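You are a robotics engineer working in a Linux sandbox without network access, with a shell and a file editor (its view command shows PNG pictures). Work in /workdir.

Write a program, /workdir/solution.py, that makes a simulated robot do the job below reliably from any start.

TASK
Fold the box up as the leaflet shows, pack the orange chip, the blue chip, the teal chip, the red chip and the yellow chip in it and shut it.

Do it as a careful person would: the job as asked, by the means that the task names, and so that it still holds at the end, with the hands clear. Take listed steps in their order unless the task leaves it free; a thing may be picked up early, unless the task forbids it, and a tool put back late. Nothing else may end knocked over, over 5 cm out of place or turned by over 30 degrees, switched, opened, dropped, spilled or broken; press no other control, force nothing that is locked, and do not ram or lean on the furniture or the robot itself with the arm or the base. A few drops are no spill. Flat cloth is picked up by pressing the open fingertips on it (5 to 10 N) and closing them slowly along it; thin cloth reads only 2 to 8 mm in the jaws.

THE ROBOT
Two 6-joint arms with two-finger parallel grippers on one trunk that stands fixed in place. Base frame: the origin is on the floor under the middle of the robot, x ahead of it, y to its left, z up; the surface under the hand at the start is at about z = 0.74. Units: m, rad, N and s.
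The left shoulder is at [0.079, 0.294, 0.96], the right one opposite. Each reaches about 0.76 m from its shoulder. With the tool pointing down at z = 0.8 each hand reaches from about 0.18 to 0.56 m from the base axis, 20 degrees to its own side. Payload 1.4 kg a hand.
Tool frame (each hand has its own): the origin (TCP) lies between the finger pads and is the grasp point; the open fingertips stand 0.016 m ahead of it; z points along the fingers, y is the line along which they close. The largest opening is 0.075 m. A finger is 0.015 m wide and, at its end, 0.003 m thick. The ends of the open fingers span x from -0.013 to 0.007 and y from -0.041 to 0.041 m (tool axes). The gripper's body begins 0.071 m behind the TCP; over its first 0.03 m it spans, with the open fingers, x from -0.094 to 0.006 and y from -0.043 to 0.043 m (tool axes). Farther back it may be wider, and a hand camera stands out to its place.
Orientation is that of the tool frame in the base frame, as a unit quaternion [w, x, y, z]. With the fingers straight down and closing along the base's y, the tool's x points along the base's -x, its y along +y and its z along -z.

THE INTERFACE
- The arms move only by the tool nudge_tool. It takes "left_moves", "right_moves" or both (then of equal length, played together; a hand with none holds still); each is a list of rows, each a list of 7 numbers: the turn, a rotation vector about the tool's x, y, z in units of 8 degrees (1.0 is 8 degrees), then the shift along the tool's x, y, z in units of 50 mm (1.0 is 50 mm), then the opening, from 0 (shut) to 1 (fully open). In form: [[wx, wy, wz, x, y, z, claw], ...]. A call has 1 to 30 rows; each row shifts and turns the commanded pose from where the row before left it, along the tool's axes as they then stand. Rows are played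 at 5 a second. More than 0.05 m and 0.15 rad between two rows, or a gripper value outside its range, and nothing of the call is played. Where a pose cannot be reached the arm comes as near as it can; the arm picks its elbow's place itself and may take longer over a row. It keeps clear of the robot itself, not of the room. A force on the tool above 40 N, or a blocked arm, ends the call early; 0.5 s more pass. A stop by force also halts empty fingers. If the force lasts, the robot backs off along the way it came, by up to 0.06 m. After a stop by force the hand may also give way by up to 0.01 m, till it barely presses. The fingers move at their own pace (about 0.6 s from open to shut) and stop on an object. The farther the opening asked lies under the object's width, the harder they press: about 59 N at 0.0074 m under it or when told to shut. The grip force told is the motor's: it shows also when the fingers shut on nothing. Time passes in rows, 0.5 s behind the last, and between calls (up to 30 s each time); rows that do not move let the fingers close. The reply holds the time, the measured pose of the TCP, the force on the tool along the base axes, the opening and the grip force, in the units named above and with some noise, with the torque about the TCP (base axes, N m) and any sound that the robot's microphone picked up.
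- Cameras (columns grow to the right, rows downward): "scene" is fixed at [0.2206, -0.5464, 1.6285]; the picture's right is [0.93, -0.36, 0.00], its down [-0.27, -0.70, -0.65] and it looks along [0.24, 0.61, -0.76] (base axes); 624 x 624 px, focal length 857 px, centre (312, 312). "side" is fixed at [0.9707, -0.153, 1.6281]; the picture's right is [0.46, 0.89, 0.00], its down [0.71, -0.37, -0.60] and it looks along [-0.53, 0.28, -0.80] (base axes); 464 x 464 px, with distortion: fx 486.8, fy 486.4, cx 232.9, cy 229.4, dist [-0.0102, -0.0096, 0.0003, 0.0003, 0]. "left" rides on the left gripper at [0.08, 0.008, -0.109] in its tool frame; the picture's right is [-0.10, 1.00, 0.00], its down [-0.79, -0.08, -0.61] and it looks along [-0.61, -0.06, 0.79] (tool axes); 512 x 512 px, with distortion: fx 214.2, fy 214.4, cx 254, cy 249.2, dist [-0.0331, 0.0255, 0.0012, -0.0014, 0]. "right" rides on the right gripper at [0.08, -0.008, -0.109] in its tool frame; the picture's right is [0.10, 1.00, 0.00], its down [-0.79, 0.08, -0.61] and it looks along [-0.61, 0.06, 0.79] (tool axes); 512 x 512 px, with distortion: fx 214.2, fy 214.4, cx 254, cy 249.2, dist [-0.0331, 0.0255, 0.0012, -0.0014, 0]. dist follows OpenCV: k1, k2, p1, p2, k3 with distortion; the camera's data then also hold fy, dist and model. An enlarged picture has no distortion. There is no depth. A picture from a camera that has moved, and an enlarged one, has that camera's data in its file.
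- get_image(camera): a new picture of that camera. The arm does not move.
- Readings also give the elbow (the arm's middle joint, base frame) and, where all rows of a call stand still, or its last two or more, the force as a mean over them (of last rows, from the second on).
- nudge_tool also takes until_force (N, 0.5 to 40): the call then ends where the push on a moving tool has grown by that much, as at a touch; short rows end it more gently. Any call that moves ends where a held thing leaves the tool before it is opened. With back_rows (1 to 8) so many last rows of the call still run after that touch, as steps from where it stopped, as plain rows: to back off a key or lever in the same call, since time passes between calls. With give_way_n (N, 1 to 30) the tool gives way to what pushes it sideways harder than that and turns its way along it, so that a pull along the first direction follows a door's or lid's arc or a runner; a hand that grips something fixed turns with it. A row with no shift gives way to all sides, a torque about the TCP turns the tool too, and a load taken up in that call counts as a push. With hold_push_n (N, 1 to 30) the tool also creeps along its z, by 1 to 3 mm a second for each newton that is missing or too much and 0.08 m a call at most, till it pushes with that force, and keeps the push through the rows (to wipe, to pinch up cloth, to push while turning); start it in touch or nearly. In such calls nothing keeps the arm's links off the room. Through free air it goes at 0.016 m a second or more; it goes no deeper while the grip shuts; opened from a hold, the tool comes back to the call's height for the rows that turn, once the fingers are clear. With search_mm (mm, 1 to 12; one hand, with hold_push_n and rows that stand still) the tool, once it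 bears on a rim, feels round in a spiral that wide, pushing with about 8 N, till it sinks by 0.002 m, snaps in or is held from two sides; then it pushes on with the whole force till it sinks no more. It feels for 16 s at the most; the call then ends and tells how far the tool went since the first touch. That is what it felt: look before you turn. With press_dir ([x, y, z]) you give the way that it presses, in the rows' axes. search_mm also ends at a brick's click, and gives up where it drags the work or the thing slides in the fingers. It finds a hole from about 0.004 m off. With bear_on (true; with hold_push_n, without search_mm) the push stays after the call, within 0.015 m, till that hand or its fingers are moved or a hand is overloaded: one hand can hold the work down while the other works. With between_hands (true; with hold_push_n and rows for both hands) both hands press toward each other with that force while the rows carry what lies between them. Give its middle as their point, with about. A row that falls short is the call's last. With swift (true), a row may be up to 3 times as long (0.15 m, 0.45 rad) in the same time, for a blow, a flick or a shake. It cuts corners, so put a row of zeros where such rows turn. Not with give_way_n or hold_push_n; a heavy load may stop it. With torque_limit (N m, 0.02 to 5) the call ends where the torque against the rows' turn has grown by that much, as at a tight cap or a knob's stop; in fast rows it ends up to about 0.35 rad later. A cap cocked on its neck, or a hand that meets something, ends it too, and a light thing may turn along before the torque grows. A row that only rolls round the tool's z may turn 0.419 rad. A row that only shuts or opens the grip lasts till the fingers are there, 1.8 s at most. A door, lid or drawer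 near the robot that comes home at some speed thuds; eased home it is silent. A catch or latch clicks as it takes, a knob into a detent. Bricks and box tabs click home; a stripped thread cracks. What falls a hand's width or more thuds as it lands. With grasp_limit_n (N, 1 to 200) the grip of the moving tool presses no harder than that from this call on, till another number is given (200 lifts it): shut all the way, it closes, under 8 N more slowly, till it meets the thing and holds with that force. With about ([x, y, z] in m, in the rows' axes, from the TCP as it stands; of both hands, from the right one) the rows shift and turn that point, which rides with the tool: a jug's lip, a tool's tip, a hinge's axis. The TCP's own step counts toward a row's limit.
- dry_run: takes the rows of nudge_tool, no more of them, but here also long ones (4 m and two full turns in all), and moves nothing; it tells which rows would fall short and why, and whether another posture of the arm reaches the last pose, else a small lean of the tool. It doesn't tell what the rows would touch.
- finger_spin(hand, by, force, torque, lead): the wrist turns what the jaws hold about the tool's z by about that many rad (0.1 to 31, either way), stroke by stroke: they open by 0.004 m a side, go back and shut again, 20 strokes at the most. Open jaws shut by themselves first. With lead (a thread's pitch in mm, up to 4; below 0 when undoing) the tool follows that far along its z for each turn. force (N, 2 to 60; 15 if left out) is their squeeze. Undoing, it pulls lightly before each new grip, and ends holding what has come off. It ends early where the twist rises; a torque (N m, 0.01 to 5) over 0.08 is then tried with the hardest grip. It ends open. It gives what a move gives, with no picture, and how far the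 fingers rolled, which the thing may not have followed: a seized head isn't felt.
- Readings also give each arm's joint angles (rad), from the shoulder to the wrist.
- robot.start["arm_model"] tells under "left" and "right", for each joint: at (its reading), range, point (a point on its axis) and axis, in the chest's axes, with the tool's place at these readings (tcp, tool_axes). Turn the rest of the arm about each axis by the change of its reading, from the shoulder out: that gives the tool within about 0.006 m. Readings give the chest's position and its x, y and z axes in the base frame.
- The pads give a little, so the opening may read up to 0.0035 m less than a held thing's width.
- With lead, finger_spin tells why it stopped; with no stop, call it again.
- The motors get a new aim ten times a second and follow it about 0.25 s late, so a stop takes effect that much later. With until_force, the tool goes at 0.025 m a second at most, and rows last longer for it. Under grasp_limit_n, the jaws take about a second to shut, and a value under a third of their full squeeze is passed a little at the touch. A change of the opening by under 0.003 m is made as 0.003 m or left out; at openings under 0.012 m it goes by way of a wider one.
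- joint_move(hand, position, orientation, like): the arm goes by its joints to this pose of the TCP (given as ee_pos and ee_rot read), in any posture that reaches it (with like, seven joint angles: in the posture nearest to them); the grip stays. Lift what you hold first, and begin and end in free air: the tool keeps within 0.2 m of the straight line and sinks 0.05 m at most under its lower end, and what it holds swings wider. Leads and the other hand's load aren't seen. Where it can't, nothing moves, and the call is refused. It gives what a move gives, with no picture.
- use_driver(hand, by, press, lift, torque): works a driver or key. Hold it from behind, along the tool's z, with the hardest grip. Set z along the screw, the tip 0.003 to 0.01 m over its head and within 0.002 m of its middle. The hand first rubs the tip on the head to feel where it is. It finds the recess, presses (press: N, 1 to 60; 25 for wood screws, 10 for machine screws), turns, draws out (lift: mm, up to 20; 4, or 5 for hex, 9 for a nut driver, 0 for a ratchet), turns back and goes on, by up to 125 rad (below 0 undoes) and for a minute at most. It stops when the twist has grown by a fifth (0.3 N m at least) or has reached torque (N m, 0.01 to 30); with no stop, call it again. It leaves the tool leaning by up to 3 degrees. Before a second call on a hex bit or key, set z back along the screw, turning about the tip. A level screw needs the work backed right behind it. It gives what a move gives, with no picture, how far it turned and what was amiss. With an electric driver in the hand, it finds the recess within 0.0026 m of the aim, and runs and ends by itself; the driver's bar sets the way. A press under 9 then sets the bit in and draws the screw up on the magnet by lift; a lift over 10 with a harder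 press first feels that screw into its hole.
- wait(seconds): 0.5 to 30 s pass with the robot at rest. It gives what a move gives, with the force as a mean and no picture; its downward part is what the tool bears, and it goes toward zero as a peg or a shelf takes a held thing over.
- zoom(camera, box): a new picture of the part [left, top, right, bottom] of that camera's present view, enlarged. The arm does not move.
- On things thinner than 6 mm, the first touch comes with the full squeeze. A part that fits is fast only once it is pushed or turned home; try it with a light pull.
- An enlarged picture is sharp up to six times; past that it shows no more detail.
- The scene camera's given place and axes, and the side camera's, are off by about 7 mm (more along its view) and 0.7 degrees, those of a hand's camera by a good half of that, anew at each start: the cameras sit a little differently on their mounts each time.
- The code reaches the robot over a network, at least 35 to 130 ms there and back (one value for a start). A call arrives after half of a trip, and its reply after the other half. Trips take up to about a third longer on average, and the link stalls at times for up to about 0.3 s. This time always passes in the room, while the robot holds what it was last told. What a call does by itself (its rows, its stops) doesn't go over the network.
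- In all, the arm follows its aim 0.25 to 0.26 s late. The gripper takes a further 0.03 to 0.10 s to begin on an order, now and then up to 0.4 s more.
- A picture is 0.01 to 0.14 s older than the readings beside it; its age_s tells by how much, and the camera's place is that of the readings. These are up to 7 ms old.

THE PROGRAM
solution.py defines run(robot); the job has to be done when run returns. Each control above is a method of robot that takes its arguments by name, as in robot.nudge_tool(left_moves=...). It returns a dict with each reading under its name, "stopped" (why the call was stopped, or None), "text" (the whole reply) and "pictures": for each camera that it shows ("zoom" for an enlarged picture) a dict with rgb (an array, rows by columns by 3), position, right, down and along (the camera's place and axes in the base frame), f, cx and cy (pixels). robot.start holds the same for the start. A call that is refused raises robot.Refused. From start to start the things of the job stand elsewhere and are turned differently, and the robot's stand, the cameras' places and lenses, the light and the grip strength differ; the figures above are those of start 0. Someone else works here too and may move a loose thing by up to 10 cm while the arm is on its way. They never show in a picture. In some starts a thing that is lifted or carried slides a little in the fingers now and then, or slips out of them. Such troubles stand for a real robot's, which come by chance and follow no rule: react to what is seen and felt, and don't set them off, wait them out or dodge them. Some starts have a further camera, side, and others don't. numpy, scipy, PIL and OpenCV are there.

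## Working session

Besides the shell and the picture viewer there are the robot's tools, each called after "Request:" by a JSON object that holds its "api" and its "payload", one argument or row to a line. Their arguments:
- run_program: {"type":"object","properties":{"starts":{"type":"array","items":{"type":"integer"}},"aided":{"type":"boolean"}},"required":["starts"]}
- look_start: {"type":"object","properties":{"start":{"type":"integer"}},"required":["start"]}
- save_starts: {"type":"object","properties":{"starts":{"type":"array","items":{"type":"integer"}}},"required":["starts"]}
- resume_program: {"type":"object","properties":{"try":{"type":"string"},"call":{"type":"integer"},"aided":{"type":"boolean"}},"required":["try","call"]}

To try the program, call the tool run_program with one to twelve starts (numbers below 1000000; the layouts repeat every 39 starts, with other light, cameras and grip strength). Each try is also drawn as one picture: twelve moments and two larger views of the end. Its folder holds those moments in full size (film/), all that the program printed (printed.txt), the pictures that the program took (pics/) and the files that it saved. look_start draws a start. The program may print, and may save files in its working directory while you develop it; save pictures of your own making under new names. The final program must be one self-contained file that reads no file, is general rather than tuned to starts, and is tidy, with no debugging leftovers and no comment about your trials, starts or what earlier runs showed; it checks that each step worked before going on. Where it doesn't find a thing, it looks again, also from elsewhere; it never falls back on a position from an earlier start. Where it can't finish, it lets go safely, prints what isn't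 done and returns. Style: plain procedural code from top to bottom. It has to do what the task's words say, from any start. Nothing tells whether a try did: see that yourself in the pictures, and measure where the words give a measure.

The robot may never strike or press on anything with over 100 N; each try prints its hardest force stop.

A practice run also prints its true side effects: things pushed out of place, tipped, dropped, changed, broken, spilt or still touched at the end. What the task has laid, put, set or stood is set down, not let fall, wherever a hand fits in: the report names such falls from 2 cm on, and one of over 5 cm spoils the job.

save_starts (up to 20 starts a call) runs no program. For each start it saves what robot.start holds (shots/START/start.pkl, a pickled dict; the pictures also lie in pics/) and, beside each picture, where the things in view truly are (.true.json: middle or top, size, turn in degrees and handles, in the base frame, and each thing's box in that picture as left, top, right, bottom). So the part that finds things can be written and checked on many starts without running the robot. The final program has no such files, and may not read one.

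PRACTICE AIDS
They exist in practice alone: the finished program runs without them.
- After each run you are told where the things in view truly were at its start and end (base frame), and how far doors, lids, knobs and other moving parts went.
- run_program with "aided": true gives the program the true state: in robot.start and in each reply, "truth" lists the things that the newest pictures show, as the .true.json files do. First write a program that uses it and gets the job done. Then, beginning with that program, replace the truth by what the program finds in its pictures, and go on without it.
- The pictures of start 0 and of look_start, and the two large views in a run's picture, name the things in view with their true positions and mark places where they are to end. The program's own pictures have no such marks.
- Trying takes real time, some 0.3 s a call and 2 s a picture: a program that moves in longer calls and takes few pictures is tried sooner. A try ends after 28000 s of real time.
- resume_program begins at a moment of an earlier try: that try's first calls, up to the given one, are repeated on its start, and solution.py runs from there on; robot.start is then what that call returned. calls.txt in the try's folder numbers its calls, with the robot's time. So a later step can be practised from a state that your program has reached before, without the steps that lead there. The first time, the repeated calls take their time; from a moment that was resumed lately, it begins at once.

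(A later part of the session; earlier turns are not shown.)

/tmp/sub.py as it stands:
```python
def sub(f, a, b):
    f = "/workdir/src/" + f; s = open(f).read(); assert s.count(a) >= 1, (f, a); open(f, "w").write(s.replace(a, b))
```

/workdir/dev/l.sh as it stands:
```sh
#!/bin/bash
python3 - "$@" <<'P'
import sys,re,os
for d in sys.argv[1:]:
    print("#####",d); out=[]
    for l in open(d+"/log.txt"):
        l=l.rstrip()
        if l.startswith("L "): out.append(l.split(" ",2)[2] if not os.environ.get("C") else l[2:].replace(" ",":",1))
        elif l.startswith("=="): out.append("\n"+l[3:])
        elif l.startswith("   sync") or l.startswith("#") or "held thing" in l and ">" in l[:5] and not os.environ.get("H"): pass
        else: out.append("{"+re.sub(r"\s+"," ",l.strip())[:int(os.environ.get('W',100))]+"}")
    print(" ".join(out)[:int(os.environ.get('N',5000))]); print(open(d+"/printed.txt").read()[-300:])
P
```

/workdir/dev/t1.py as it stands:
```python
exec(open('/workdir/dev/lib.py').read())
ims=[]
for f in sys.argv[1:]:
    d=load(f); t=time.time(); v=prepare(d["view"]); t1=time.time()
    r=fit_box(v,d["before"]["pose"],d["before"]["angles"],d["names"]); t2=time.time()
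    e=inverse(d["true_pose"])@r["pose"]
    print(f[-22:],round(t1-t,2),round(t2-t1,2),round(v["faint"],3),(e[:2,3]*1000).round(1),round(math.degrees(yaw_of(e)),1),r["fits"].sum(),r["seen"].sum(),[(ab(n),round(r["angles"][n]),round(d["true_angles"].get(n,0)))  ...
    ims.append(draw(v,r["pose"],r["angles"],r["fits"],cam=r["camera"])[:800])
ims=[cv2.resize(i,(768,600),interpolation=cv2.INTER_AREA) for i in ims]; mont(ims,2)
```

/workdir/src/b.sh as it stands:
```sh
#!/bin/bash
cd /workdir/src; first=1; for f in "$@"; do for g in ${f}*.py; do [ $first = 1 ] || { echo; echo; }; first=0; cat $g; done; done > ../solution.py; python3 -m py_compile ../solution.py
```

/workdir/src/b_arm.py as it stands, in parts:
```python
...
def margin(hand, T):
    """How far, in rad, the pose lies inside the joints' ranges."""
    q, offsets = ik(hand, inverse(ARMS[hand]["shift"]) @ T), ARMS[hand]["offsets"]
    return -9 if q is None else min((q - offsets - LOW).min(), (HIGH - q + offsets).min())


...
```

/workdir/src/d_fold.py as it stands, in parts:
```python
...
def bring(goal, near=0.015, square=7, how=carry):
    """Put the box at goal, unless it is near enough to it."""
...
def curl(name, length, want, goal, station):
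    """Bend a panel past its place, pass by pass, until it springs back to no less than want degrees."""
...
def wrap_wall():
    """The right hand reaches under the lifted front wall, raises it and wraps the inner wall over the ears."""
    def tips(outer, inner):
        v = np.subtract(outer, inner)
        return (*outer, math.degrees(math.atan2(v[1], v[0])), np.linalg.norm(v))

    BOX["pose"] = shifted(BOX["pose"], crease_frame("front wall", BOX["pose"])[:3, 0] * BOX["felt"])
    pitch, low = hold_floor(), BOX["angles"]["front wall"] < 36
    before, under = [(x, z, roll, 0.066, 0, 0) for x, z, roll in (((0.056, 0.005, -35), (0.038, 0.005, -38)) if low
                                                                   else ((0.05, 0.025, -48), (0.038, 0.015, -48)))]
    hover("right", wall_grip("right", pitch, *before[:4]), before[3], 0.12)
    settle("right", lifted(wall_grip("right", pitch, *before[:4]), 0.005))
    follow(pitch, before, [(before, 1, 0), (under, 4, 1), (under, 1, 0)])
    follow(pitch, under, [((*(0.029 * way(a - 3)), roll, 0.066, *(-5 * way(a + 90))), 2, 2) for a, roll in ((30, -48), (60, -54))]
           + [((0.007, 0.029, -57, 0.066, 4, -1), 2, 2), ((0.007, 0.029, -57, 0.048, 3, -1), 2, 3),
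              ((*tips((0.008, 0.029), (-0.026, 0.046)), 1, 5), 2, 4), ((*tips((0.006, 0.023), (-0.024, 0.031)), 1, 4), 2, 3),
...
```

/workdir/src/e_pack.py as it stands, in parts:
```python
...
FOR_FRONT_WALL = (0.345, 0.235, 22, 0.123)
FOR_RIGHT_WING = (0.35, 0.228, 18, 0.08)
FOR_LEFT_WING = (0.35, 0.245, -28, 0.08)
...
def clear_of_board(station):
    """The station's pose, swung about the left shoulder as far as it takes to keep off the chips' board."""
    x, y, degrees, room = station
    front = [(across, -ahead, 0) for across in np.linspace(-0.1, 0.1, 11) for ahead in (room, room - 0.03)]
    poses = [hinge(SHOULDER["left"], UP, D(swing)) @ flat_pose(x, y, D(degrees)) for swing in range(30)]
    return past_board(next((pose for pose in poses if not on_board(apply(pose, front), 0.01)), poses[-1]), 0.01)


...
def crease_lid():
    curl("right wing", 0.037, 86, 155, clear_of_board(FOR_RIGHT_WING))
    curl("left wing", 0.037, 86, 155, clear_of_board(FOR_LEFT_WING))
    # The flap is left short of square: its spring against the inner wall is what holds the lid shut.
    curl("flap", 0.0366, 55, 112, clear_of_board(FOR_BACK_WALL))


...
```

```bash
cd /workdir/src; sed -i 's/BOX\["angles"\]\["front wall"\] < 36/BOX["angles"]["front wall"] < 34/' d_fold.py; cd ../runs; grep -a -A22 "== crease_lid" 128_start213/log.txt | grep -a "^#\|BLOCK" | cut -c1-60; for s in 128_start*; do echo -n "${s:9}: "; N=9000 W=42 ../dev/l.sh $s | grep -a "^crease_lid" | sed 's/r:Fals//g; s/ err[-0-9,]*//g; s/ mv[-0-9,]*//g; s/BLOCKED roll_up//g' | cut -c28-330; done
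```

```text
# 560 [0.347 0.237] 20 fw=89 wt=84 iw=96 rs=89 rfe=90 rbe=82
# 576 [0.346 0.238] 20 fw=89 wt=84 iw=96 rs=89 rfe=90 rbe=82
# 592 [0.337 0.227] 25 fw=89 wt=84 iw=96 rs=89 rfe=90 rbe=82
# 605 [0.336 0.228] 24 fw=89 wt=84 iw=96 rs=89 rfe=90 rbe=81
   BLOCKED roll_up row 7 (left):  49 N  [1169, 1866]
# 619 [0.334 0.223] 28 fw=89 wt=84 iw=96 rs=89 rfe=90 rbe=82
   BLOCKED roll_up the left cannot reach [0.29 0.42 0.76] [1
# 632 [0.337 0.223] 28 fw=89 wt=84 iw=96 rs=89 rfe=90 rbe=81
202: 4 -1 (rw6)* (rw34)* r+(rw72) r+(rw88) carry() (lw2) (lw12)* (lw36)* r+(lw74) r+(lw90) carry() (f16/9) (f38)* r+(f58) 
213: 3 -3 (rw14)* r+(rw16)* r+(rw32)* r+(rw70) { row 7 (left): 49 N [1169, } r(rw72) { the left cannot reach [0.2} r(rw72) r+(rw88)* carry() (lw4) (lw8)* (lw30) r+(lw73) r+(lw86) r+(lw92) carry() (f10) (f40)* r+(f56) 
234:  0 (rw14)** r+(rw34)* r+(rw72) r+(rw88)* carry(mv-6,-2) (lw6) (lw31) r+(lw74)* r+(lw91)* carry() (f8) (f36)* r+(f68) 
253:  -2 (rw14)** r+(rw36)* r+(rw74) r+(rw90) carry() (lw18)** (lw37) r+(lw74) r+(lw88) carry() (f16) (f42)* r+(f64) 
254: 3 -2 (rw4) (rw30)* r+(rw72) { row 8 (left): 41 N [1169, } r(rw72) r+(rw86) carry() (lw18)** (lw38) r+(lw74)* r+(lw87)* carry() (f22/16)* r+(f38)* r+(f62) 
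258: 2 -2 (rw2) (rw2) (rw4) (rw14)** r+(rw34)* r+(rw70) r+(rw84)* r+(rw92)* carry() (lw0) (lw2) (lw4)* (lw28)* r+(lw66)* r+(lw85)* r+(lw92)* carry() (f10/4) (f36)* r+(f66) 
259: 3 -2 (rw4) (rw20)** (rw36)* r+(rw74) r+(rw87) carry() (lw18)* (lw46/41)* r+(lw72)* r+(lw92)* carry() (f24/19)* r+(f61)* 
260:  -3 (rw6)* (rw26)** r+(rw70) r+(rw92) carry(mv-6,1) (lw18)* r+(lw66) r+(lw88)* carry() (f23)* (f40)* r+(f62) 
262: 2 -1 (rw6)* (rw26)** r+(rw72) r+(rw88) carry() (lw0) (lw2) (lw14)* r+(lw34) r+(lw74) r+(lw88) carry() (f2) (f6) (f36)* r+(f68) 
263:  -2 (rw4) (rw26)** r+(rw72) { row 7 (left): 41 N [1169, } r(rw72) r+(rw88) carry() (lw4) (lw2) (lw22)* r+(lw68)* r+(lw88)* carry() (f10) (f38) r+(f60) 
264: -1 (rw2) (rw0) (rw2)* (rw8) (rw36)* r+(rw72) r+(rw90) carry() (lw20)* (lw38)* r+(lw70)* r+(lw87)* carry() (f12/6) (f38)* r+(f60) 
267:  -1 (rw16)** r+(rw34)** r+(rw69) { row 7 (left): 51 N [1169, } r(rw70) r+(rw86) carry() (lw6) (lw32) r+(lw72) r+(lw92)* carry() (f24) r+(f60)** 
```

```bash
cd /workdir/src; python3 - <<'E'
exec(open('/tmp/sub.py').read())
sub('e_pack.py','FOR_RIGHT_WING = (0.35, 0.228, 18, 0.08)','FOR_RIGHT_WING = (0.362, 0.228, 16, 0.08)')
sub('e_pack.py','''    curl("right wing", 0.037, 86, 155, clear_of_board(FOR_RIGHT_WING))
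''','''    bring(clear_of_board(FOR_RIGHT_WING))
    curl("right wing", 0.037, 86, 155, clear_of_board(FOR_RIGHT_WING))
''')
E
./b.sh a_ b_ c_ d_ e_; python3 ../dev/lint.py | cut -c1-200 | grep -v "unused local" | head; ./b.sh a_ b_ c_ d_ e_ z_; cd /tmp; python3 t1.py | sed 's/np.float64//g' | head -4
```

```text
unused {'run'}
lines 1744 longest 146
['    g = np.log(cv2.GaussianBlur(view["rgb"].astype(np.float32), (0, 0), 0.8) + 10)', '        return rgb, np.log(abs(rgb) + 10) @ np.float32([[0.15, 1.3, 0], [0.15, -1.3, 1], [0.15, 0, -1]]), total[
[-0.6 -0.3 -0.3  4.  -2.2 -7.9] [ 0.    -0.008  0.016 -0.017 -0.005  0.005]
1 0 [((0.12), (0.12), (0.388)), ((-0.07), (-0.07), (0.388)), ((-0.22), (-0.22), (0.226)), ((-0.95), (-0.95), (0.226))]
1 15 [((0.02), (0.16), (0.388)), ((-0.14), (-0.03), (0.388)), ((-0.01), (-0.01), (0.226)), ((-0.86), (-0.86), (0.226))]
1 -15 [((0.03), (0.03), (0.388)), ((-0.13), (-0.13), (0.388)), ((-0.44), (-0.44), (0.226)), ((-1.19), (-1.19), (0.226))]
```

Request:
{"api": "run_program", "payload": {
  "starts": [280,287,291,293,294,296,302,304,307,309,310,311],
  "aided": true
}}

```text
start 280: the program ran to its end; ended at 1852 s after 1000 calls; force stops 1, the hardest at 40 N; side effects: none; picture: runs/129_start280/film.png
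truly, at the start (base frame, m): box middle [0.503, 0.311, 0.741], turned -114.0 degrees; orange chip middle [0.521, -0.088, 0.757], turned 107.0 degrees; box inside top [0.504, 0.31, 0.743], turned -114.0 degrees; blue chip middle [0.457, -0.011, 0.757], turned 102.0 degrees; teal chip middle [0.435, -0.109, 0.757], turned 104.0 degrees; red chip middle [0.371, -0.031, 0.757], turned 108.0 degrees; yellow chip middle [0.349, -0.129, 0.757], turned 101.0 degrees; box right front ear middle [0.368, 0.241, 0.741], turned to -0.0 degrees (shut 90.0, open 0.0); box right side middle [0.454, 0.202, 0.741], turned to 0.0 degrees (shut 90.0, open 0.0); chip board middle [0.424, -0.065, 0.744], turned 104.0 degrees; box wall top middle [0.395, 0.359, 0.741], turned to -0.0 degrees (shut 90.0, open 0.0); box front wall middle [0.419, 0.348, 0.741], turned to -0.0 degrees (shut 90.0, open 0.0); box inner wall middle [0.372, 0.369, 0.741], turned to 0.0 degrees (shut 90.0, open 0.0); box right back ear middle [0.537, 0.165, 0.741], turned to 0.0 degrees (shut 90.0, open 0.0); box back wall middle [0.587, 0.273, 0.741], turned to -0.0 degrees (shut 90.0, open 0.0); box left front ear middle [0.465, 0.458, 0.741], turned to -0.0 degrees (shut 90.0, open 0.0)
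truly, at the end (base frame, m): box middle [0.385, 0.19, 0.741], turned -24.0 degrees; orange chip middle [0.346, 0.249, 0.751], turned 155.0 degrees; box inside top [0.385, 0.191, 0.743], turned -24.0 degrees; blue chip middle [0.454, 0.2, 0.751], turned 157.0 degrees; teal chip middle [0.4, 0.223, 0.751], turned 155.0 degrees; red chip middle [0.346, 0.184, 0.751], turned 156.0 degrees; yellow chip middle [0.407, 0.158, 0.751], turned 155.0 degrees; yellow cloth middle [0.561, -0.259, 0.757], its own corners [[0.549, -0.277, 0.754], [0.437, -0.255, 0.749], [0.601, -0.199, 0.741], [0.676, -0.305, 0.741]], 28% lying open; box left back ear middle [0.347, 0.279, 0.764], turned to 89.4 degrees (shut 90.0, open 0.0); chip board middle [0.425, -0.065, 0.744], turned 104.0 degrees; blue work shorts middle [0.399, -0.569, 0.773], its own corners (two of the hem, then the upper outer ends) [[0.353, -0.559, 0.741], [0.362, -0.688, 0.741], [0.466, -0.687, 0.746], [0.492, -0.539, 0.742]], the middle of its top edge [0.419, -0.645, 0.741], 18% lying open; box back wall middle [0.414, 0.254, 0.764], turned to 87.4 degrees (shut 90.0, open 0.0); box left lid wing middle [0.303, 0.232, 0.767], turned to 92.0 degrees (shut 90.0, open 0.0); box left side middle [0.297, 0.229, 0.764], turned to 89.7 degrees (shut 90.0, open 0.0); box lid middle [0.388, 0.196, 0.784], turned to 95.2 degrees (shut 90.0, open 0.0); box right back ear middle [0.477, 0.221, 0.764], turned to 89.4 degrees (shut 90.0, open 0.0)
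truly, parts that move: box right front ear turns from 90 (shut) to 0 (open) degrees: -0 at the start, -6.2 to 135.6 on the way, 89.6 at the end; box right side turns from 90 (shut) to 0 (open) degrees: 0 at the start, 0 to 137.4 on the way, 89 at the end; box wall top turns from 90 (shut) to 0 (open) degrees: -0 at the start, -0 to 128.9 on the way, 85.2 at the end; box front wall turns from 90 (shut) to 0 (open) degrees: -0 at the start, -0.1 to 90.6 on the way, 89.4 at the end; box inner wall turns from 90 (shut) to 0 (open) degrees: 0 at the start, -1.4 to 106.7 on the way, 93.8 at the end; box right back ear turns from 90 (shut) to 0 (open) degrees: 0 at the start, -6.2 to 141.3 on the way, 89.4 at the end; box back wall turns from 90 (shut) to 0 (open) degrees: -0 at the start, -0.6 to 90.6 on the way, 87.4 at the end; box left front ear turns from 90 (shut) to 0 (open) degrees: -0 at the start, -13.4 to 140.6 on the way, 89.6 at the end
The box is folded, packed and shut.

start 287: the program ran to its end; ended at 1679 s after 879 calls; force stops 0; side effects: none; picture: runs/129_start287/film.png
truly, at the start (base frame, m): box middle [0.336, 0.269, 0.741], turned -76.0 degrees; orange chip middle [0.272, 0.01, 0.757], turned -69.0 degrees; box inside top [0.338, 0.269, 0.743], turned -76.0 degrees; blue chip middle [0.342, -0.062, 0.757], turned -74.0 degrees; teal chip middle [0.356, 0.037, 0.757], turned -72.0 degrees; red chip middle [0.426, -0.035, 0.757], turned -68.0 degrees; yellow chip middle [0.44, 0.064, 0.757], turned -75.0 degrees; blue work shorts middle [0.299, -0.519, 0.773], its own corners (two of the hem, then the upper outer ends) [[0.253, -0.509, 0.741], [0.262, -0.638, 0.741], [0.367, -0.637, 0.746], [0.392, -0.489,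 0.742]], the middle of its top edge [0.319, -0.595, 0.741], 18% lying open; box back wall middle [0.425, 0.291, 0.741], turned to -0.0 degrees (shut 90.0, open 0.0); box left side middle [0.308, 0.384, 0.741], turned to 0.0 degrees (shut 90.0, open 0.0); box left back ear middle [0.396, 0.406, 0.741], turned to 0.0 degrees (shut 90.0, open 0.0); box front wall middle [0.247, 0.247, 0.741], turned to -0.0 degrees (shut 90.0, open 0.0); box wall top middle [0.222, 0.24, 0.741], turned to -0.0 degrees (shut 90.0, open 0.0); box left front ear middle [0.216, 0.362, 0.741], turned to -0.0 degrees (shut 90.0, open 0.0); box right side middle [0.365, 0.153, 0.741], turned to 0.0 degrees (shut 90.0, open 0.0); box lid middle [0.509, 0.312, 0.741], turned to 0.0 degrees (shut 90.0, open 0.0)
truly, at the end (base frame, m): box middle [0.388, 0.229, 0.741], turned -16.0 degrees; orange chip middle [0.343, 0.275, 0.751], turned 73.0 degrees; box inside top [0.389, 0.23, 0.743], turned -16.0 degrees; blue chip middle [0.456, 0.24, 0.751], turned 72.0 degrees; teal chip middle [0.401, 0.256, 0.751], turned 74.0 degrees; red chip middle [0.353, 0.213, 0.751], turned 72.0 degrees; yellow chip middle [0.418, 0.198, 0.759], turned -17.0 degrees; yellow cloth middle [0.461, -0.209, 0.757], its own corners [[0.449, -0.227, 0.754], [0.337, -0.205, 0.749], [0.501, -0.149, 0.741], [0.577, -0.255, 0.741]], 28% lying open; box left back ear middle [0.338, 0.312, 0.764], turned to 89.4 degrees (shut 90.0, open 0.0); blue work shorts middle [0.299, -0.519, 0.773], its own corners (two of the hem, then the upper outer ends) [[0.253, -0.509, 0.741], [0.262, -0.638, 0.741], [0.367, -0.637, 0.746], [0.392, -0.489, 0.742]], the middle of its top edge [0.319, -0.595, 0.741], 18% lying open; box back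 wall middle [0.407, 0.296, 0.764], turned to 87.2 degrees (shut 90.0, open 0.0); box left lid wing middle [0.301, 0.258, 0.768], turned to 88.9 degrees (shut 90.0, open 0.0); box left side middle [0.295, 0.255, 0.764], turned to 89.5 degrees (shut 90.0, open 0.0); box lid middle [0.39, 0.235, 0.785], turned to 94.1 degrees (shut 90.0, open 0.0); box right back ear middle [0.475, 0.272, 0.764], turned to 89.4 degrees (shut 90.0, open 0.0); chip board middle [0.37, -0.006, 0.744], turned -72.0 degrees
truly, parts that move: box back wall turns from 90 (shut) to 0 (open) degrees: -0 at the start, -0.6 to 90.5 on the way, 87.2 at the end; box left side turns from 90 (shut) to 0 (open) degrees: 0 at the start, 0 to 138.4 on the way, 89.5 at the end; box left back ear turns from 90 (shut) to 0 (open) degrees: 0 at the start, -8.2 to 139.5 on the way, 89.4 at the end; box front wall turns from 90 (shut) to 0 (open) degrees: -0 at the start, -0.1 to 90.6 on the way, 89.4 at the end; box wall top turns from 90 (shut) to 0 (open) degrees: -0 at the start, -0 to 115.4 on the way, 81.9 at the end; box left front ear turns from 90 (shut) to 0 (open) degrees: -0 at the start, -8.2 to 137.1 on the way, 89.6 at the end; box right side turns from 90 (shut) to 0 (open) degrees: 0 at the start, 0 to 136.9 on the way, 88.9 at the end; box lid turns from 90 (shut) to 0 (open) degrees: 0 at the start, -0.3 to 94.1 on the way, 94.1 at the end
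The box is folded, packed and shut.

start 291: the program ran to its end; ended at 1891 s after 1001 calls; force stops 3, the hardest at 45 N; side effects: none; picture: runs/129_start291/film.png
truly, at the start (base frame, m): box middle [0.498, 0.163, 0.741], turned 22.0 degrees; orange chip middle [0.365, -0.093, 0.757], turned -81.0 degrees; box inside top [0.497, 0.165, 0.743], turned 22.0 degrees; blue chip middle [0.419, -0.178, 0.757], turned -86.0 degrees; teal chip middle [0.453, -0.083, 0.757], turned -84.0 degrees; red chip middle [0.506, -0.168, 0.757], turned -80.0 degrees; yellow chip middle [0.54, -0.074, 0.757], turned -87.0 degrees; chip board middle [0.458, -0.128, 0.744], turned -84.0 degrees; box left front ear middle [0.424, 0.031, 0.741], turned to -0.0 degrees (shut 90.0, open 0.0); box left side middle [0.388, 0.118, 0.741], turned to 0.0 degrees (shut 90.0, open 0.0); box left back ear middle [0.353, 0.203, 0.741], turned to 0.0 degrees (shut 90.0, open 0.0); box left lid wing middle [0.329, 0.29, 0.741], turned to 0.0 degrees (shut 90.0, open 0.0); box back wall middle [0.463, 0.248, 0.741], turned to -0.0 degrees (shut 90.0, open 0.0); box inner wall middle [0.552, 0.031, 0.741], turned to 0.0 degrees (shut 90.0, open 0.0); yellow cloth middle [0.561, -0.309, 0.757], its own corners [[0.549, -0.327, 0.754], [0.437, -0.305, 0.749], [0.601, -0.249, 0.741], [0.676, -0.355, 0.741]], 28% lying open; box wall top middle [0.543, 0.055, 0.741], turned to -0.0 degrees (shut 90.0, open 0.0)
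truly, at the end (base frame, m): box middle [0.384, 0.186, 0.741], turned -25.0 degrees; orange chip middle [0.346, 0.244, 0.751], turned -28.0 degrees; box inside top [0.385, 0.187, 0.743], turned -25.0 degrees; blue chip middle [0.453, 0.194, 0.751], turned -23.0 degrees; teal chip middle [0.398, 0.218, 0.751], turned -24.0 degrees; red chip middle [0.348, 0.185, 0.751], turned -25.0 degrees; yellow chip middle [0.409, 0.154, 0.751], turned -25.0 degrees; yellow cloth middle [0.561, -0.309, 0.757], its own corners [[0.549, -0.327, 0.754], [0.437, -0.305, 0.749], [0.601, -0.249, 0.741], [0.676, -0.355, 0.741]], 28% lying open; chip board middle [0.458, -0.128, 0.744], turned -84.0 degrees; box left back ear middle [0.347, 0.275, 0.764], turned to 89.4 degrees (shut 90.0, open 0.0); box back wall middle [0.413, 0.249, 0.764], turned to 87.3 degrees (shut 90.0, open 0.0); box left lid wing middle [0.303, 0.228, 0.767], turned to 90.8 degrees (shut 90.0, open 0.0); box left side middle [0.296, 0.226, 0.764], turned to 89.7 degrees (shut 90.0, open 0.0); box lid middle [0.387, 0.192, 0.784], turned to 95.0 degrees (shut 90.0, open 0.0); blue work shorts middle [0.399, -0.619, 0.773], its own corners (two of the hem, then the upper outer ends) [[0.353, -0.609, 0.741], [0.362, -0.738, 0.741], [0.466, -0.737, 0.746], [0.492, -0.589, 0.742]], the middle of its top edge [0.419, -0.695, 0.741], 18% lying open; box right back ear middle [0.476, 0.216, 0.764], turned to 89.4 degrees (shut 90.0, open 0.0)
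truly, parts that move: box left front ear turns from 90 (shut) to 0 (open) degrees: -0 at the start, -6 to 139.4 on the way, 89.6 at the end; box left side turns from 90 (shut) to 0 (open) degrees: 0 at the start, 0 to 137.3 on the way, 89.7 at the end; box left back ear turns from 90 (shut) to 0 (open) degrees: 0 at the start, -6 to 144.4 on the way, 89.4 at the end; box left lid wing turns from 90 (shut) to 0 (open) degrees: 0 at the start, 0 to 153.2 on the way, 90.8 at the end; box back wall turns from 90 (shut) to 0 (open) degrees: -0 at the start, -0.6 to 90.6 on the way, 87.3 at the end; box inner wall turns from 90 (shut) to 0 (open) degrees: 0 at the start, -1.4 to 110.3 on the way, 99.3 at the end; box wall top turns from 90 (shut) to 0 (open) degrees: -0 at the start, -0 to 130.9 on the way, 79.6 at the end; box front wall turns from 90 (shut) to 0 (open) degrees: -0 at the start, -0.2 to 90.8 on the way, 89.5 at the end
The box is folded, packed and shut.

start 293: the program ran to its end; ended at 1721 s after 980 calls; force stops 1, the hardest at 40 N; side effects: none; picture: runs/129_start293/film.png
truly, at the start (base frame, m): box middle [0.483, 0.223, 0.741], turned -28.0 degrees; orange chip middle [0.339, -0.041, 0.757], turned -80.0 degrees; box inside top [0.484, 0.225, 0.743], turned -28.0 degrees; blue chip middle [0.394, -0.125, 0.757], turned -85.0 degrees; teal chip middle [0.427, -0.031, 0.757], turned -83.0 degrees; red chip middle [0.481, -0.115, 0.757], turned -79.0 degrees; yellow chip middle [0.514, -0.02, 0.757], turned -86.0 degrees; box left front ear middle [0.334, 0.195, 0.741], turned to -0.0 degrees (shut 90.0, open 0.0); blue work shorts middle [0.399, -0.569, 0.773], its own corners (two of the hem, then the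 upper outer ends) [[0.353, -0.559, 0.741], [0.362, -0.688, 0.741], [0.467, -0.687, 0.746], [0.492, -0.539, 0.742]], the middle of its top edge [0.419, -0.645, 0.741], 18% lying open; box left side middle [0.377, 0.278, 0.741], turned to 0.0 degrees (shut 90.0, open 0.0); box inner wall middle [0.417, 0.096, 0.741], turned to 0.0 degrees (shut 90.0, open 0.0); box wall top middle [0.428, 0.119, 0.741], turned to -0.0 degrees (shut 90.0, open 0.0); box front wall middle [0.44, 0.142, 0.741], turned to -0.0 degrees (shut 90.0, open 0.0); box left back ear middle [0.419, 0.359, 0.741], turned to 0.0 degrees (shut 90.0, open 0.0); box back wall middle [0.525, 0.305, 0.741], turned to -0.0 degrees (shut 90.0, open 0.0); box right front ear middle [0.545, 0.085, 0.741], turned to -0.0 degrees (shut 90.0, open 0.0)
truly, at the end (base frame, m): box middle [0.38, 0.19, 0.741], turned -24.0 degrees; orange chip middle [0.341, 0.248, 0.751], turned -27.0 degrees; box inside top [0.381, 0.191, 0.743], turned -24.0 degrees; blue chip middle [0.449, 0.201, 0.751], turned -22.0 degrees; teal chip middle [0.392, 0.221, 0.751], turned -23.0 degrees; red chip middle [0.341, 0.186, 0.751], turned -24.0 degrees; yellow chip middle [0.405, 0.158, 0.751], turned -24.0 degrees; yellow cloth middle [0.561, -0.259, 0.757], its own corners [[0.549, -0.277, 0.754], [0.437, -0.255, 0.749], [0.601, -0.199, 0.741], [0.677, -0.305, 0.741]], 28% lying open; box left back ear middle [0.341, 0.279, 0.764], turned to 89.6 degrees (shut 90.0, open 0.0); chip board middle [0.433, -0.075, 0.744], turned -83.0 degrees; blue work shorts middle [0.399, -0.569, 0.773], its own corners (two of the hem, then the upper outer ends) [[0.353, -0.559, 0.741], [0.362, -0.688, 0.741], [0.467, -0.687, 0.746], [0.492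, -0.539, 0.742]], the middle of its top edge [0.419, -0.645, 0.741], 18% lying open; box back wall middle [0.408, 0.254, 0.764], turned to 87.5 degrees (shut 90.0, open 0.0); box left lid wing middle [0.297, 0.232, 0.766], turned to 87.6 degrees (shut 90.0, open 0.0); box left side middle [0.291, 0.229, 0.764], turned to 89.7 degrees (shut 90.0, open 0.0); box lid middle [0.383, 0.196, 0.783], turned to 95.4 degrees (shut 90.0, open 0.0); box right back ear middle [0.472, 0.222, 0.764], turned to 89.4 degrees (shut 90.0, open 0.0)
truly, parts that move: box left front ear turns from 90 (shut) to 0 (open) degrees: -0 at the start, -3.8 to 140.9 on the way, 89.6 at the end; box left side turns from 90 (shut) to 0 (open) degrees: 0 at the start, 0 to 136.2 on the way, 89.7 at the end; box inner wall turns from 90 (shut) to 0 (open) degrees: 0 at the start, -1.3 to 110.6 on the way, 96.3 at the end; box wall top turns from 90 (shut) to 0 (open) degrees: -0 at the start, -0 to 117.4 on the way, 82.8 at the end; box front wall turns from 90 (shut) to 0 (open) degrees: -0 at the start, -0.4 to 90.6 on the way, 89.4 at the end; box left back ear turns from 90 (shut) to 0 (open) degrees: 0 at the start, -3.7 to 143.9 on the way, 89.6 at the end; box back wall turns from 90 (shut) to 0 (open) degrees: -0 at the start, -0.5 to 90.6 on the way, 87.5 at the end; box right front ear turns from 90 (shut) to 0 (open) degrees: -0 at the start, -13.5 to 136.9 on the way, 89.6 at the end
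The box is folded, packed and shut.

start 294: the program ran to its end; ended at 789 s after 441 calls; force stops 1, the hardest at 40 N; side effects: none; picture: runs/129_start294/film.png
truly, at the start (base frame, m): box middle [0.373, 0.125, 0.741], turned 35.0 degrees; orange chip middle [0.225, -0.145, 0.757], turned -81.0 degrees; box inside top [0.372, 0.127, 0.743], turned 35.0 degrees; blue chip middle [0.279, -0.229, 0.757], turned -86.0 degrees; teal chip middle [0.312, -0.135, 0.757], turned -84.0 degrees; red chip middle [0.366, -0.219, 0.757], turned -80.0 degrees; yellow chip middle [0.4, -0.125, 0.757], turned -87.0 degrees; box left side middle [0.276, 0.057, 0.741], turned to 0.0 degrees (shut 90.0, open 0.0); chip board middle [0.317, -0.179, 0.744], turned -84.0 degrees; box left back ear middle [0.224, 0.131, 0.741], turned to 0.0 degrees (shut 90.0, open 0.0); box left front ear middle [0.331, -0.02, 0.741], turned to -0.0 degrees (shut 90.0, open 0.0); yellow cloth middle [0.461, -0.359, 0.757], its own corners [[0.449, -0.377, 0.754], [0.337, -0.355, 0.749], [0.501, -0.299, 0.741], [0.576, -0.405, 0.741]], 28% lying open; box back wall middle [0.32, 0.2, 0.741], turned to -0.0 degrees (shut 90.0, open 0.0); box front wall middle [0.426, 0.051, 0.741], turned to -0.0 degrees (shut 90.0, open 0.0); box left lid wing middle [0.18, 0.21, 0.741], turned to 0.0 degrees (shut 90.0, open 0.0); box wall top middle [0.441, 0.029, 0.741], turned to -0.0 degrees (shut 90.0, open 0.0)
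truly, at the end (base frame, m): box middle [0.388, 0.385, 0.742], turned -44.0 degrees; orange chip middle [0.225, -0.145, 0.757], turned -81.0 degrees; box inside top [0.389, 0.386, 0.743], turned -44.0 degrees; blue chip middle [0.279, -0.229, 0.757], turned -86.0 degrees; teal chip middle [0.312, -0.135, 0.757], turned -84.0 degrees; red chip middle [0.366, -0.219, 0.757], turned -80.0 degrees; yellow chip middle [0.4, -0.125, 0.757], turned -87.0 degrees; box left back ear middle [0.379, 0.489, 0.77], turned to 82.6 degrees (shut 90.0, open 0.0); box left side middle [0.314, 0.456, 0.763], turned to 72.9 degrees (shut 90.0, open 0.0); yellow cloth middle [0.461, -0.359, 0.757], its own corners [[0.449, -0.377, 0.754], [0.337, -0.355, 0.749], [0.501, -0.299, 0.741], [0.576, -0.405, 0.741]], 28% lying open; box left front ear middle [0.248, 0.389, 0.763], turned to -0.6 degrees (shut 90.0, open 0.0); box left lid wing middle [0.435, 0.59, 0.742], turned to 0.6 degrees (shut 90.0, open 0.0); chip board middle [0.317, -0.179, 0.744], turned -84.0 degrees; box back wall middle [0.452, 0.451, 0.742], turned to -0.0 degrees (shut 90.0, open 0.0); box lid middle [0.512, 0.513, 0.742], turned to 0.0 degrees (shut 90.0, open 0.0); box right back ear middle [0.494, 0.377, 0.772], turned to 84.5 degrees (shut 90.0, open 0.0)
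truly, parts that move: box left side turns from 90 (shut) to 0 (open) degrees: 0 at the start, 0 to 136.8 on the way, 72.9 at the end; box left back ear turns from 90 (shut) to 0 (open) degrees: 0 at the start, -4.8 to 139 on the way, 82.6 at the end; box left front ear turns from 90 (shut) to 0 (open) degrees: -0 at the start, -4.9 to 0.2 on the way, -0.6 at the end; box back wall turns from 90 (shut) to 0 (open) degrees: -0 at the start, -0.4 to 0.2 on the way, -0 at the end; box front wall turns from 90 (shut) to 0 (open) degrees: -0 at the start, -0 to 0.3 on the way, 0.1 at the end; box left lid wing turns from 90 (shut) to 0 (open) degrees: 0 at the start, 0 to 0.6 on the way, 0.6 at the end; box wall top turns from 90 (shut) to 0 (open) degrees: -0 at the start, -0 to -0 on the way, -0 at the end; box lid turns from 90 (shut) to 0 (open) degrees: 0 at the start, -0.1 to 0.2 on the way, 0 at the end
Stopped: the box could not be moved into reach. Not done: fold the ears, fold the front wall, crease the wings and the flap, raise the back wall, pack the orange chip, pack the blue chip, pack the teal chip, pack the red chip, pack the yellow chip, shut the lid.

start 296: the program ran to its end; ended at 2097 s after 1148 calls; force stops 1, the hardest at 40 N; side effects: none; picture: runs/129_start296/film.png
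truly, at the start (base frame, m): box middle [0.495, 0.35, 0.741], turned -95.0 degrees; orange chip middle [0.533, -0.023, 0.757], turned 70.0 degrees; box inside top [0.496, 0.35, 0.743], turned -95.0 degrees; blue chip middle [0.527, 0.077, 0.757], turned 65.0 degrees; teal chip middle [0.452, 0.011, 0.757], turned 67.0 degrees; red chip middle [0.446, 0.111, 0.757], turned 71.0 degrees; yellow chip middle [0.371, 0.044, 0.757], turned 64.0 degrees; box inner wall middle [0.352, 0.363, 0.741], turned to 0.0 degrees (shut 90.0, open 0.0); box wall top middle [0.377, 0.361, 0.741], turned to -0.0 degrees (shut 90.0, open 0.0); box right front ear middle [0.39, 0.24, 0.741], turned to -0.0 degrees (shut 90.0, open 0.0); box front wall middle [0.403, 0.358, 0.741], turned to -0.0 degrees (shut 90.0, open 0.0); chip board middle [0.469, 0.052, 0.744], turned 67.0 degrees; box right side middle [0.484, 0.231, 0.741], turned to 0.0 degrees (shut 90.0, open 0.0); box left front ear middle [0.411, 0.477, 0.741], turned to -0.0 degrees (shut 90.0, open 0.0); box left side middle [0.505, 0.469, 0.741], turned to 0.0 degrees (shut 90.0, open 0.0); box right back ear middle [0.575, 0.224, 0.741], turned to 0.0 degrees (shut 90.0, open 0.0)
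truly, at the end (base frame, m): box middle [0.394, 0.264, 0.741], turned -11.0 degrees; orange chip middle [0.342, 0.308, 0.751], turned 168.0 degrees; box inside top [0.394, 0.266, 0.743], turned -11.0 degrees; blue chip middle [0.459, 0.288, 0.751], turned 172.0 degrees; teal chip middle [0.401, 0.298, 0.751], turned 170.0 degrees; red chip middle [0.357, 0.248, 0.751], turned 169.0 degrees; yellow chip middle [0.42, 0.235, 0.751], turned 169.0 degrees; box left back ear middle [0.336, 0.342, 0.764], turned to 89.3 degrees (shut 90.0, open 0.0); box back wall middle [0.407, 0.333, 0.764], turned to 87.2 degrees (shut 90.0, open 0.0); box left lid wing middle [0.304, 0.286, 0.769], turned to 88.4 degrees (shut 90.0, open 0.0); blue work shorts middle [0.449, -0.519, 0.773], its own corners (two of the hem, then the upper outer ends) [[0.403, -0.509, 0.741], [0.412, -0.638, 0.741], [0.517, -0.637, 0.746], [0.542, -0.489, 0.742]], the middle of its top edge [0.469, -0.595, 0.741], 18% lying open; box left side middle [0.299, 0.282, 0.764], turned to 89.5 degrees (shut 90.0, open 0.0); box lid middle [0.395, 0.271, 0.786], turned to 93.2 degrees (shut 90.0, open 0.0); box right back ear middle [0.476, 0.316, 0.764], turned to 89.3 degrees (shut 90.0, open 0.0); yellow cloth middle [0.611, -0.209, 0.757], its own corners [[0.599, -0.227, 0.754], [0.487, -0.205, 0.749], [0.651, -0.149, 0.741], [0.727, -0.255, 0.741]], 28% lying open; box right lid wing middle [0.485, 0.251, 0.769], turned to 90.6 degrees (shut 90.0, open 0.0)
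truly, parts that move: box inner wall turns from 90 (shut) to 0 (open) degrees: 0 at the start, -2.2 to 110.3 on the way, 94.5 at the end; box wall top turns from 90 (shut) to 0 (open) degrees: -0 at the start, -0 to 137.9 on the way, 85.3 at the end; box right front ear turns from 90 (shut) to 0 (open) degrees: -0 at the start, -11.3 to 134.8 on the way, 89.6 at the end; box front wall turns from 90 (shut) to 0 (open) degrees: -0 at the start, -0.2 to 90.6 on the way, 89.4 at the end; box right side turns from 90 (shut) to 0 (open) degrees: 0 at the start, 0 to 139.9 on the way, 88.9 at the end; box left front ear turns from 90 (shut) to 0 (open) degrees: -0 at the start, -15.6 to 141.7 on the way, 89.6 at the end; box left side turns from 90 (shut) to 0 (open) degrees: 0 at the start, 0 to 141.5 on the way, 89.5 at the end; box right back ear turns from 90 (shut) to 0 (open) degrees: 0 at the start, -11.3 to 143.9 on the way, 89.3 at the end
The box is folded, packed and shut.

start 302: the program ran to its end; ended at 1696 s after 903 calls; force stops 0; side effects: none; picture: runs/129_start302/film.png
truly, at the start (base frame, m): box middle [0.383, 0.213, 0.741], turned 169.0 degrees; orange chip middle [0.279, -0.145, 0.757], turned -83.0 degrees; box inside top [0.383, 0.211, 0.743], turned 169.0 degrees; blue chip middle [0.329, -0.231, 0.757], turned -88.0 degrees; teal chip middle [0.367, -0.139, 0.757], turned -86.0 degrees; red chip middle [0.417, -0.225, 0.757], turned -82.0 degrees; yellow chip middle [0.455, -0.132, 0.757], turned -89.0 degrees; box back wall middle [0.365, 0.123, 0.741], turned to -0.0 degrees (shut 90.0, open 0.0); box right back ear middle [0.249, 0.147, 0.741], turned to 0.0 degrees (shut 90.0, open 0.0); blue work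 shorts middle [0.349, -0.669, 0.773], its own corners (two of the hem, then the upper outer ends) [[0.303, -0.659, 0.741], [0.312, -0.788, 0.741], [0.416, -0.787, 0.746], [0.442, -0.639, 0.742]], the middle of its top edge [0.369, -0.745, 0.741], 18% lying open; box right lid wing middle [0.241, 0.056, 0.741], turned to 0.0 degrees (shut 90.0, open 0.0); box lid middle [0.348, 0.038, 0.741], turned to 0.0 degrees (shut 90.0, open 0.0); box right side middle [0.266, 0.236, 0.741], turned to 0.0 degrees (shut 90.0, open 0.0); box lid flap middle [0.332, -0.043, 0.741], turned to 0.0 degrees (shut 90.0, open 0.0); box left back ear middle [0.482, 0.1, 0.741], turned to 0.0 degrees (shut 90.0, open 0.0); box left lid wing middle [0.454, 0.014, 0.741], turned to 0.0 degrees (shut 90.0, open 0.0)
truly, at the end (base frame, m): box middle [0.367, 0.191, 0.741], turned -23.0 degrees; orange chip middle [0.33, 0.247, 0.751], turned -114.0 degrees; box inside top [0.368, 0.193, 0.743], turned -23.0 degrees; blue chip middle [0.439, 0.201, 0.751], turned -23.0 degrees; teal chip middle [0.384, 0.222, 0.751], turned -23.0 degrees; red chip middle [0.332, 0.187, 0.751], turned -23.0 degrees; yellow chip middle [0.393, 0.158, 0.751], turned -23.0 degrees; chip board middle [0.37, -0.183, 0.744], turned -86.0 degrees; yellow cloth middle [0.511, -0.359, 0.757], its own corners [[0.499, -0.377, 0.754], [0.387, -0.355, 0.749], [0.551, -0.299, 0.741], [0.626, -0.405, 0.741]], 28% lying open; box left back ear middle [0.328, 0.28, 0.764], turned to 89.4 degrees (shut 90.0, open 0.0); box back wall middle [0.395, 0.256, 0.764], turned to 87.3 degrees (shut 90.0, open 0.0); box left lid wing middle [0.284, 0.232, 0.768], turned to 88.5 degrees (shut 90.0, open 0.0); box left side middle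 [0.278, 0.229, 0.764], turned to 89.5 degrees (shut 90.0, open 0.0); box lid middle [0.37, 0.198, 0.785], turned to 94.2 degrees (shut 90.0, open 0.0); box right back ear middle [0.459, 0.224, 0.764], turned to 89.4 degrees (shut 90.0, open 0.0); box left front ear middle [0.279, 0.157, 0.764], turned to 89.6 degrees (shut 90.0, open 0.0)
truly, parts that move: box back wall turns from 90 (shut) to 0 (open) degrees: -0 at the start, -0.6 to 90.5 on the way, 87.3 at the end; box right back ear turns from 90 (shut) to 0 (open) degrees: 0 at the start, -0.1 to 137 on the way, 89.4 at the end; box right lid wing turns from 90 (shut) to 0 (open) degrees: 0 at the start, 0 to 155.3 on the way, 92.8 at the end; box lid turns from 90 (shut) to 0 (open) degrees: 0 at the start, -0.3 to 94.2 on the way, 94.2 at the end; box right side turns from 90 (shut) to 0 (open) degrees: 0 at the start, 0 to 133.3 on the way, 88.9 at the end; box lid flap turns from 90 (shut) to 0 (open) degrees: 0 at the start, 0 to 111.9 on the way, 85.3 at the end; box left back ear turns from 90 (shut) to 0 (open) degrees: 0 at the start, -20.7 to 147.3 on the way, 89.4 at the end; box left lid wing turns from 90 (shut) to 0 (open) degrees: 0 at the start, 0 to 148.6 on the way, 88.5 at the end
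The box is folded, packed and shut.

start 304: the program ran to its end; ended at 1742 s after 920 calls; force stops 1, the hardest at 40 N; side effects: none; picture: runs/129_start304/film.png
truly, at the start (base frame, m): box middle [0.413, 0.164, 0.741], turned -29.0 degrees; orange chip middle [0.346, -0.088, 0.757], turned -72.0 degrees; box inside top [0.413, 0.166, 0.743], turned -29.0 degrees; blue chip middle [0.411, -0.164, 0.757], turned -77.0 degrees; teal chip middle [0.431, -0.066, 0.757], turned -75.0 degrees; red chip middle [0.496, -0.142, 0.757], turned -71.0 degrees; yellow chip middle [0.516, -0.044, 0.757], turned -78.0 degrees; box left front ear middle [0.263, 0.14, 0.741], turned to -0.0 degrees (shut 90.0, open 0.0); box front wall middle [0.368, 0.084, 0.741], turned to -0.0 degrees (shut 90.0, open 0.0); box wall top middle [0.355, 0.061, 0.741], turned to -0.0 degrees (shut 90.0, open 0.0); box inner wall middle [0.343, 0.039, 0.741], turned to 0.0 degrees (shut 90.0, open 0.0); box left side middle [0.308, 0.222, 0.741], turned to 0.0 degrees (shut 90.0, open 0.0); box left back ear middle [0.353, 0.302, 0.741], turned to 0.0 degrees (shut 90.0, open 0.0); box back wall middle [0.457, 0.244, 0.741], turned to -0.0 degrees (shut 90.0, open 0.0); box right front ear middle [0.471, 0.024, 0.741], turned to -0.0 degrees (shut 90.0, open 0.0); box right side middle [0.517, 0.106, 0.741], turned to 0.0 degrees (shut 90.0, open 0.0)
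truly, at the end (base frame, m): box middle [0.372, 0.19, 0.741], turned -25.0 degrees; orange chip middle [0.334, 0.248, 0.751], turned -25.0 degrees; box inside top [0.372, 0.192, 0.743], turned -25.0 degrees; blue chip middle [0.442, 0.199, 0.751], turned -24.0 degrees; teal chip middle [0.387, 0.223, 0.751], turned -25.0 degrees; red chip middle [0.334, 0.188, 0.751], turned -26.0 degrees; yellow chip middle [0.397, 0.158, 0.751], turned -25.0 degrees; chip board middle [0.442, -0.109, 0.744], turned -75.0 degrees; box left back ear middle [0.335, 0.28, 0.764], turned to 89.5 degrees (shut 90.0, open 0.0); yellow cloth middle [0.612, -0.309, 0.757], its own corners [[0.599, -0.327, 0.754], [0.487, -0.305, 0.749], [0.651, -0.249, 0.741], [0.727, -0.355, 0.741]], 28% lying open; box back wall middle [0.402, 0.254, 0.764], turned to 87.3 degrees (shut 90.0, open 0.0); box left lid wing middle [0.29, 0.234, 0.767], turned to 88.6 degrees (shut 90.0, open 0.0); box left side middle [0.284, 0.231, 0.764], turned to 89.6 degrees (shut 90.0, open 0.0); box lid middle [0.375, 0.197, 0.784], turned to 94.9 degrees (shut 90.0, open 0.0); box right back ear middle [0.464, 0.22, 0.764], turned to 89.4 degrees (shut 90.0, open 0.0); blue work shorts middle [0.449, -0.619, 0.773], its own corners (two of the hem, then the upper outer ends) [[0.404, -0.609, 0.741], [0.412, -0.738, 0.741], [0.517, -0.737, 0.746], [0.542, -0.589, 0.742]], the middle of its top edge [0.469, -0.695, 0.741], 18% lying open
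truly, parts that move: box left front ear turns from 90 (shut) to 0 (open) degrees: -0 at the start, -7.6 to 137.6 on the way, 89.6 at the end; box front wall turns from 90 (shut) to 0 (open) degrees: -0 at the start, -0.1 to 90.8 on the way, 89.5 at the end; box wall top turns from 90 (shut) to 0 (open) degrees: -0 at the start, -0 to 124.5 on the way, 81 at the end; box inner wall turns from 90 (shut) to 0 (open) degrees: 0 at the start, -1.2 to 109.8 on the way, 99.4 at the end; box left side turns from 90 (shut) to 0 (open) degrees: 0 at the start, 0 to 138.1 on the way, 89.6 at the end; box left back ear turns from 90 (shut) to 0 (open) degrees: 0 at the start, -7.5 to 140.2 on the way, 89.5 at the end; box back wall turns from 90 (shut) to 0 (open) degrees: -0 at the start, -0.6 to 90.6 on the way, 87.3 at the end; box right front ear turns from 90 (shut) to 0 (open) degrees: -0 at the start, -16.6 to 141.3 on the way, 89.6 at the end
The box is folded, packed and shut.

start 307: the program ran to its end; ended at 1791 s after 924 calls; force stops 3, the hardest at 40 N; side effects: none; picture: runs/129_start307/film.png
truly, at the start (base frame, m): box middle [0.461, 0.201, 0.741], turned -16.0 degrees; orange chip middle [0.278, -0.008, 0.757], turned -92.0 degrees; box inside top [0.461, 0.203, 0.743], turned -16.0 degrees; blue chip middle [0.313, -0.102, 0.757], turned -98.0 degrees; teal chip middle [0.365, -0.016, 0.757], turned -95.0 degrees; red chip middle [0.4, -0.11, 0.757], turned -91.0 degrees; yellow chip middle [0.453, -0.025, 0.757], turned -99.0 degrees; chip board middle [0.361, -0.061, 0.744], turned -96.0 degrees; box left front ear middle [0.32, 0.144, 0.741], turned to -0.0 degrees (shut 90.0, open 0.0); box left side middle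 [0.346, 0.234, 0.741], turned to 0.0 degrees (shut 90.0, open 0.0); box front wall middle [0.435, 0.113, 0.741], turned to -0.0 degrees (shut 90.0, open 0.0); box wall top middle [0.428, 0.088, 0.741], turned to -0.0 degrees (shut 90.0, open 0.0); box inner wall middle [0.421, 0.064, 0.741], turned to 0.0 degrees (shut 90.0, open 0.0); box left back ear middle [0.372, 0.322, 0.741], turned to 0.0 degrees (shut 90.0, open 0.0); box back wall middle [0.486, 0.289, 0.741], turned to -0.0 degrees (shut 90.0, open 0.0); box right front ear middle [0.549, 0.077, 0.741], turned to -0.0 degrees (shut 90.0, open 0.0)
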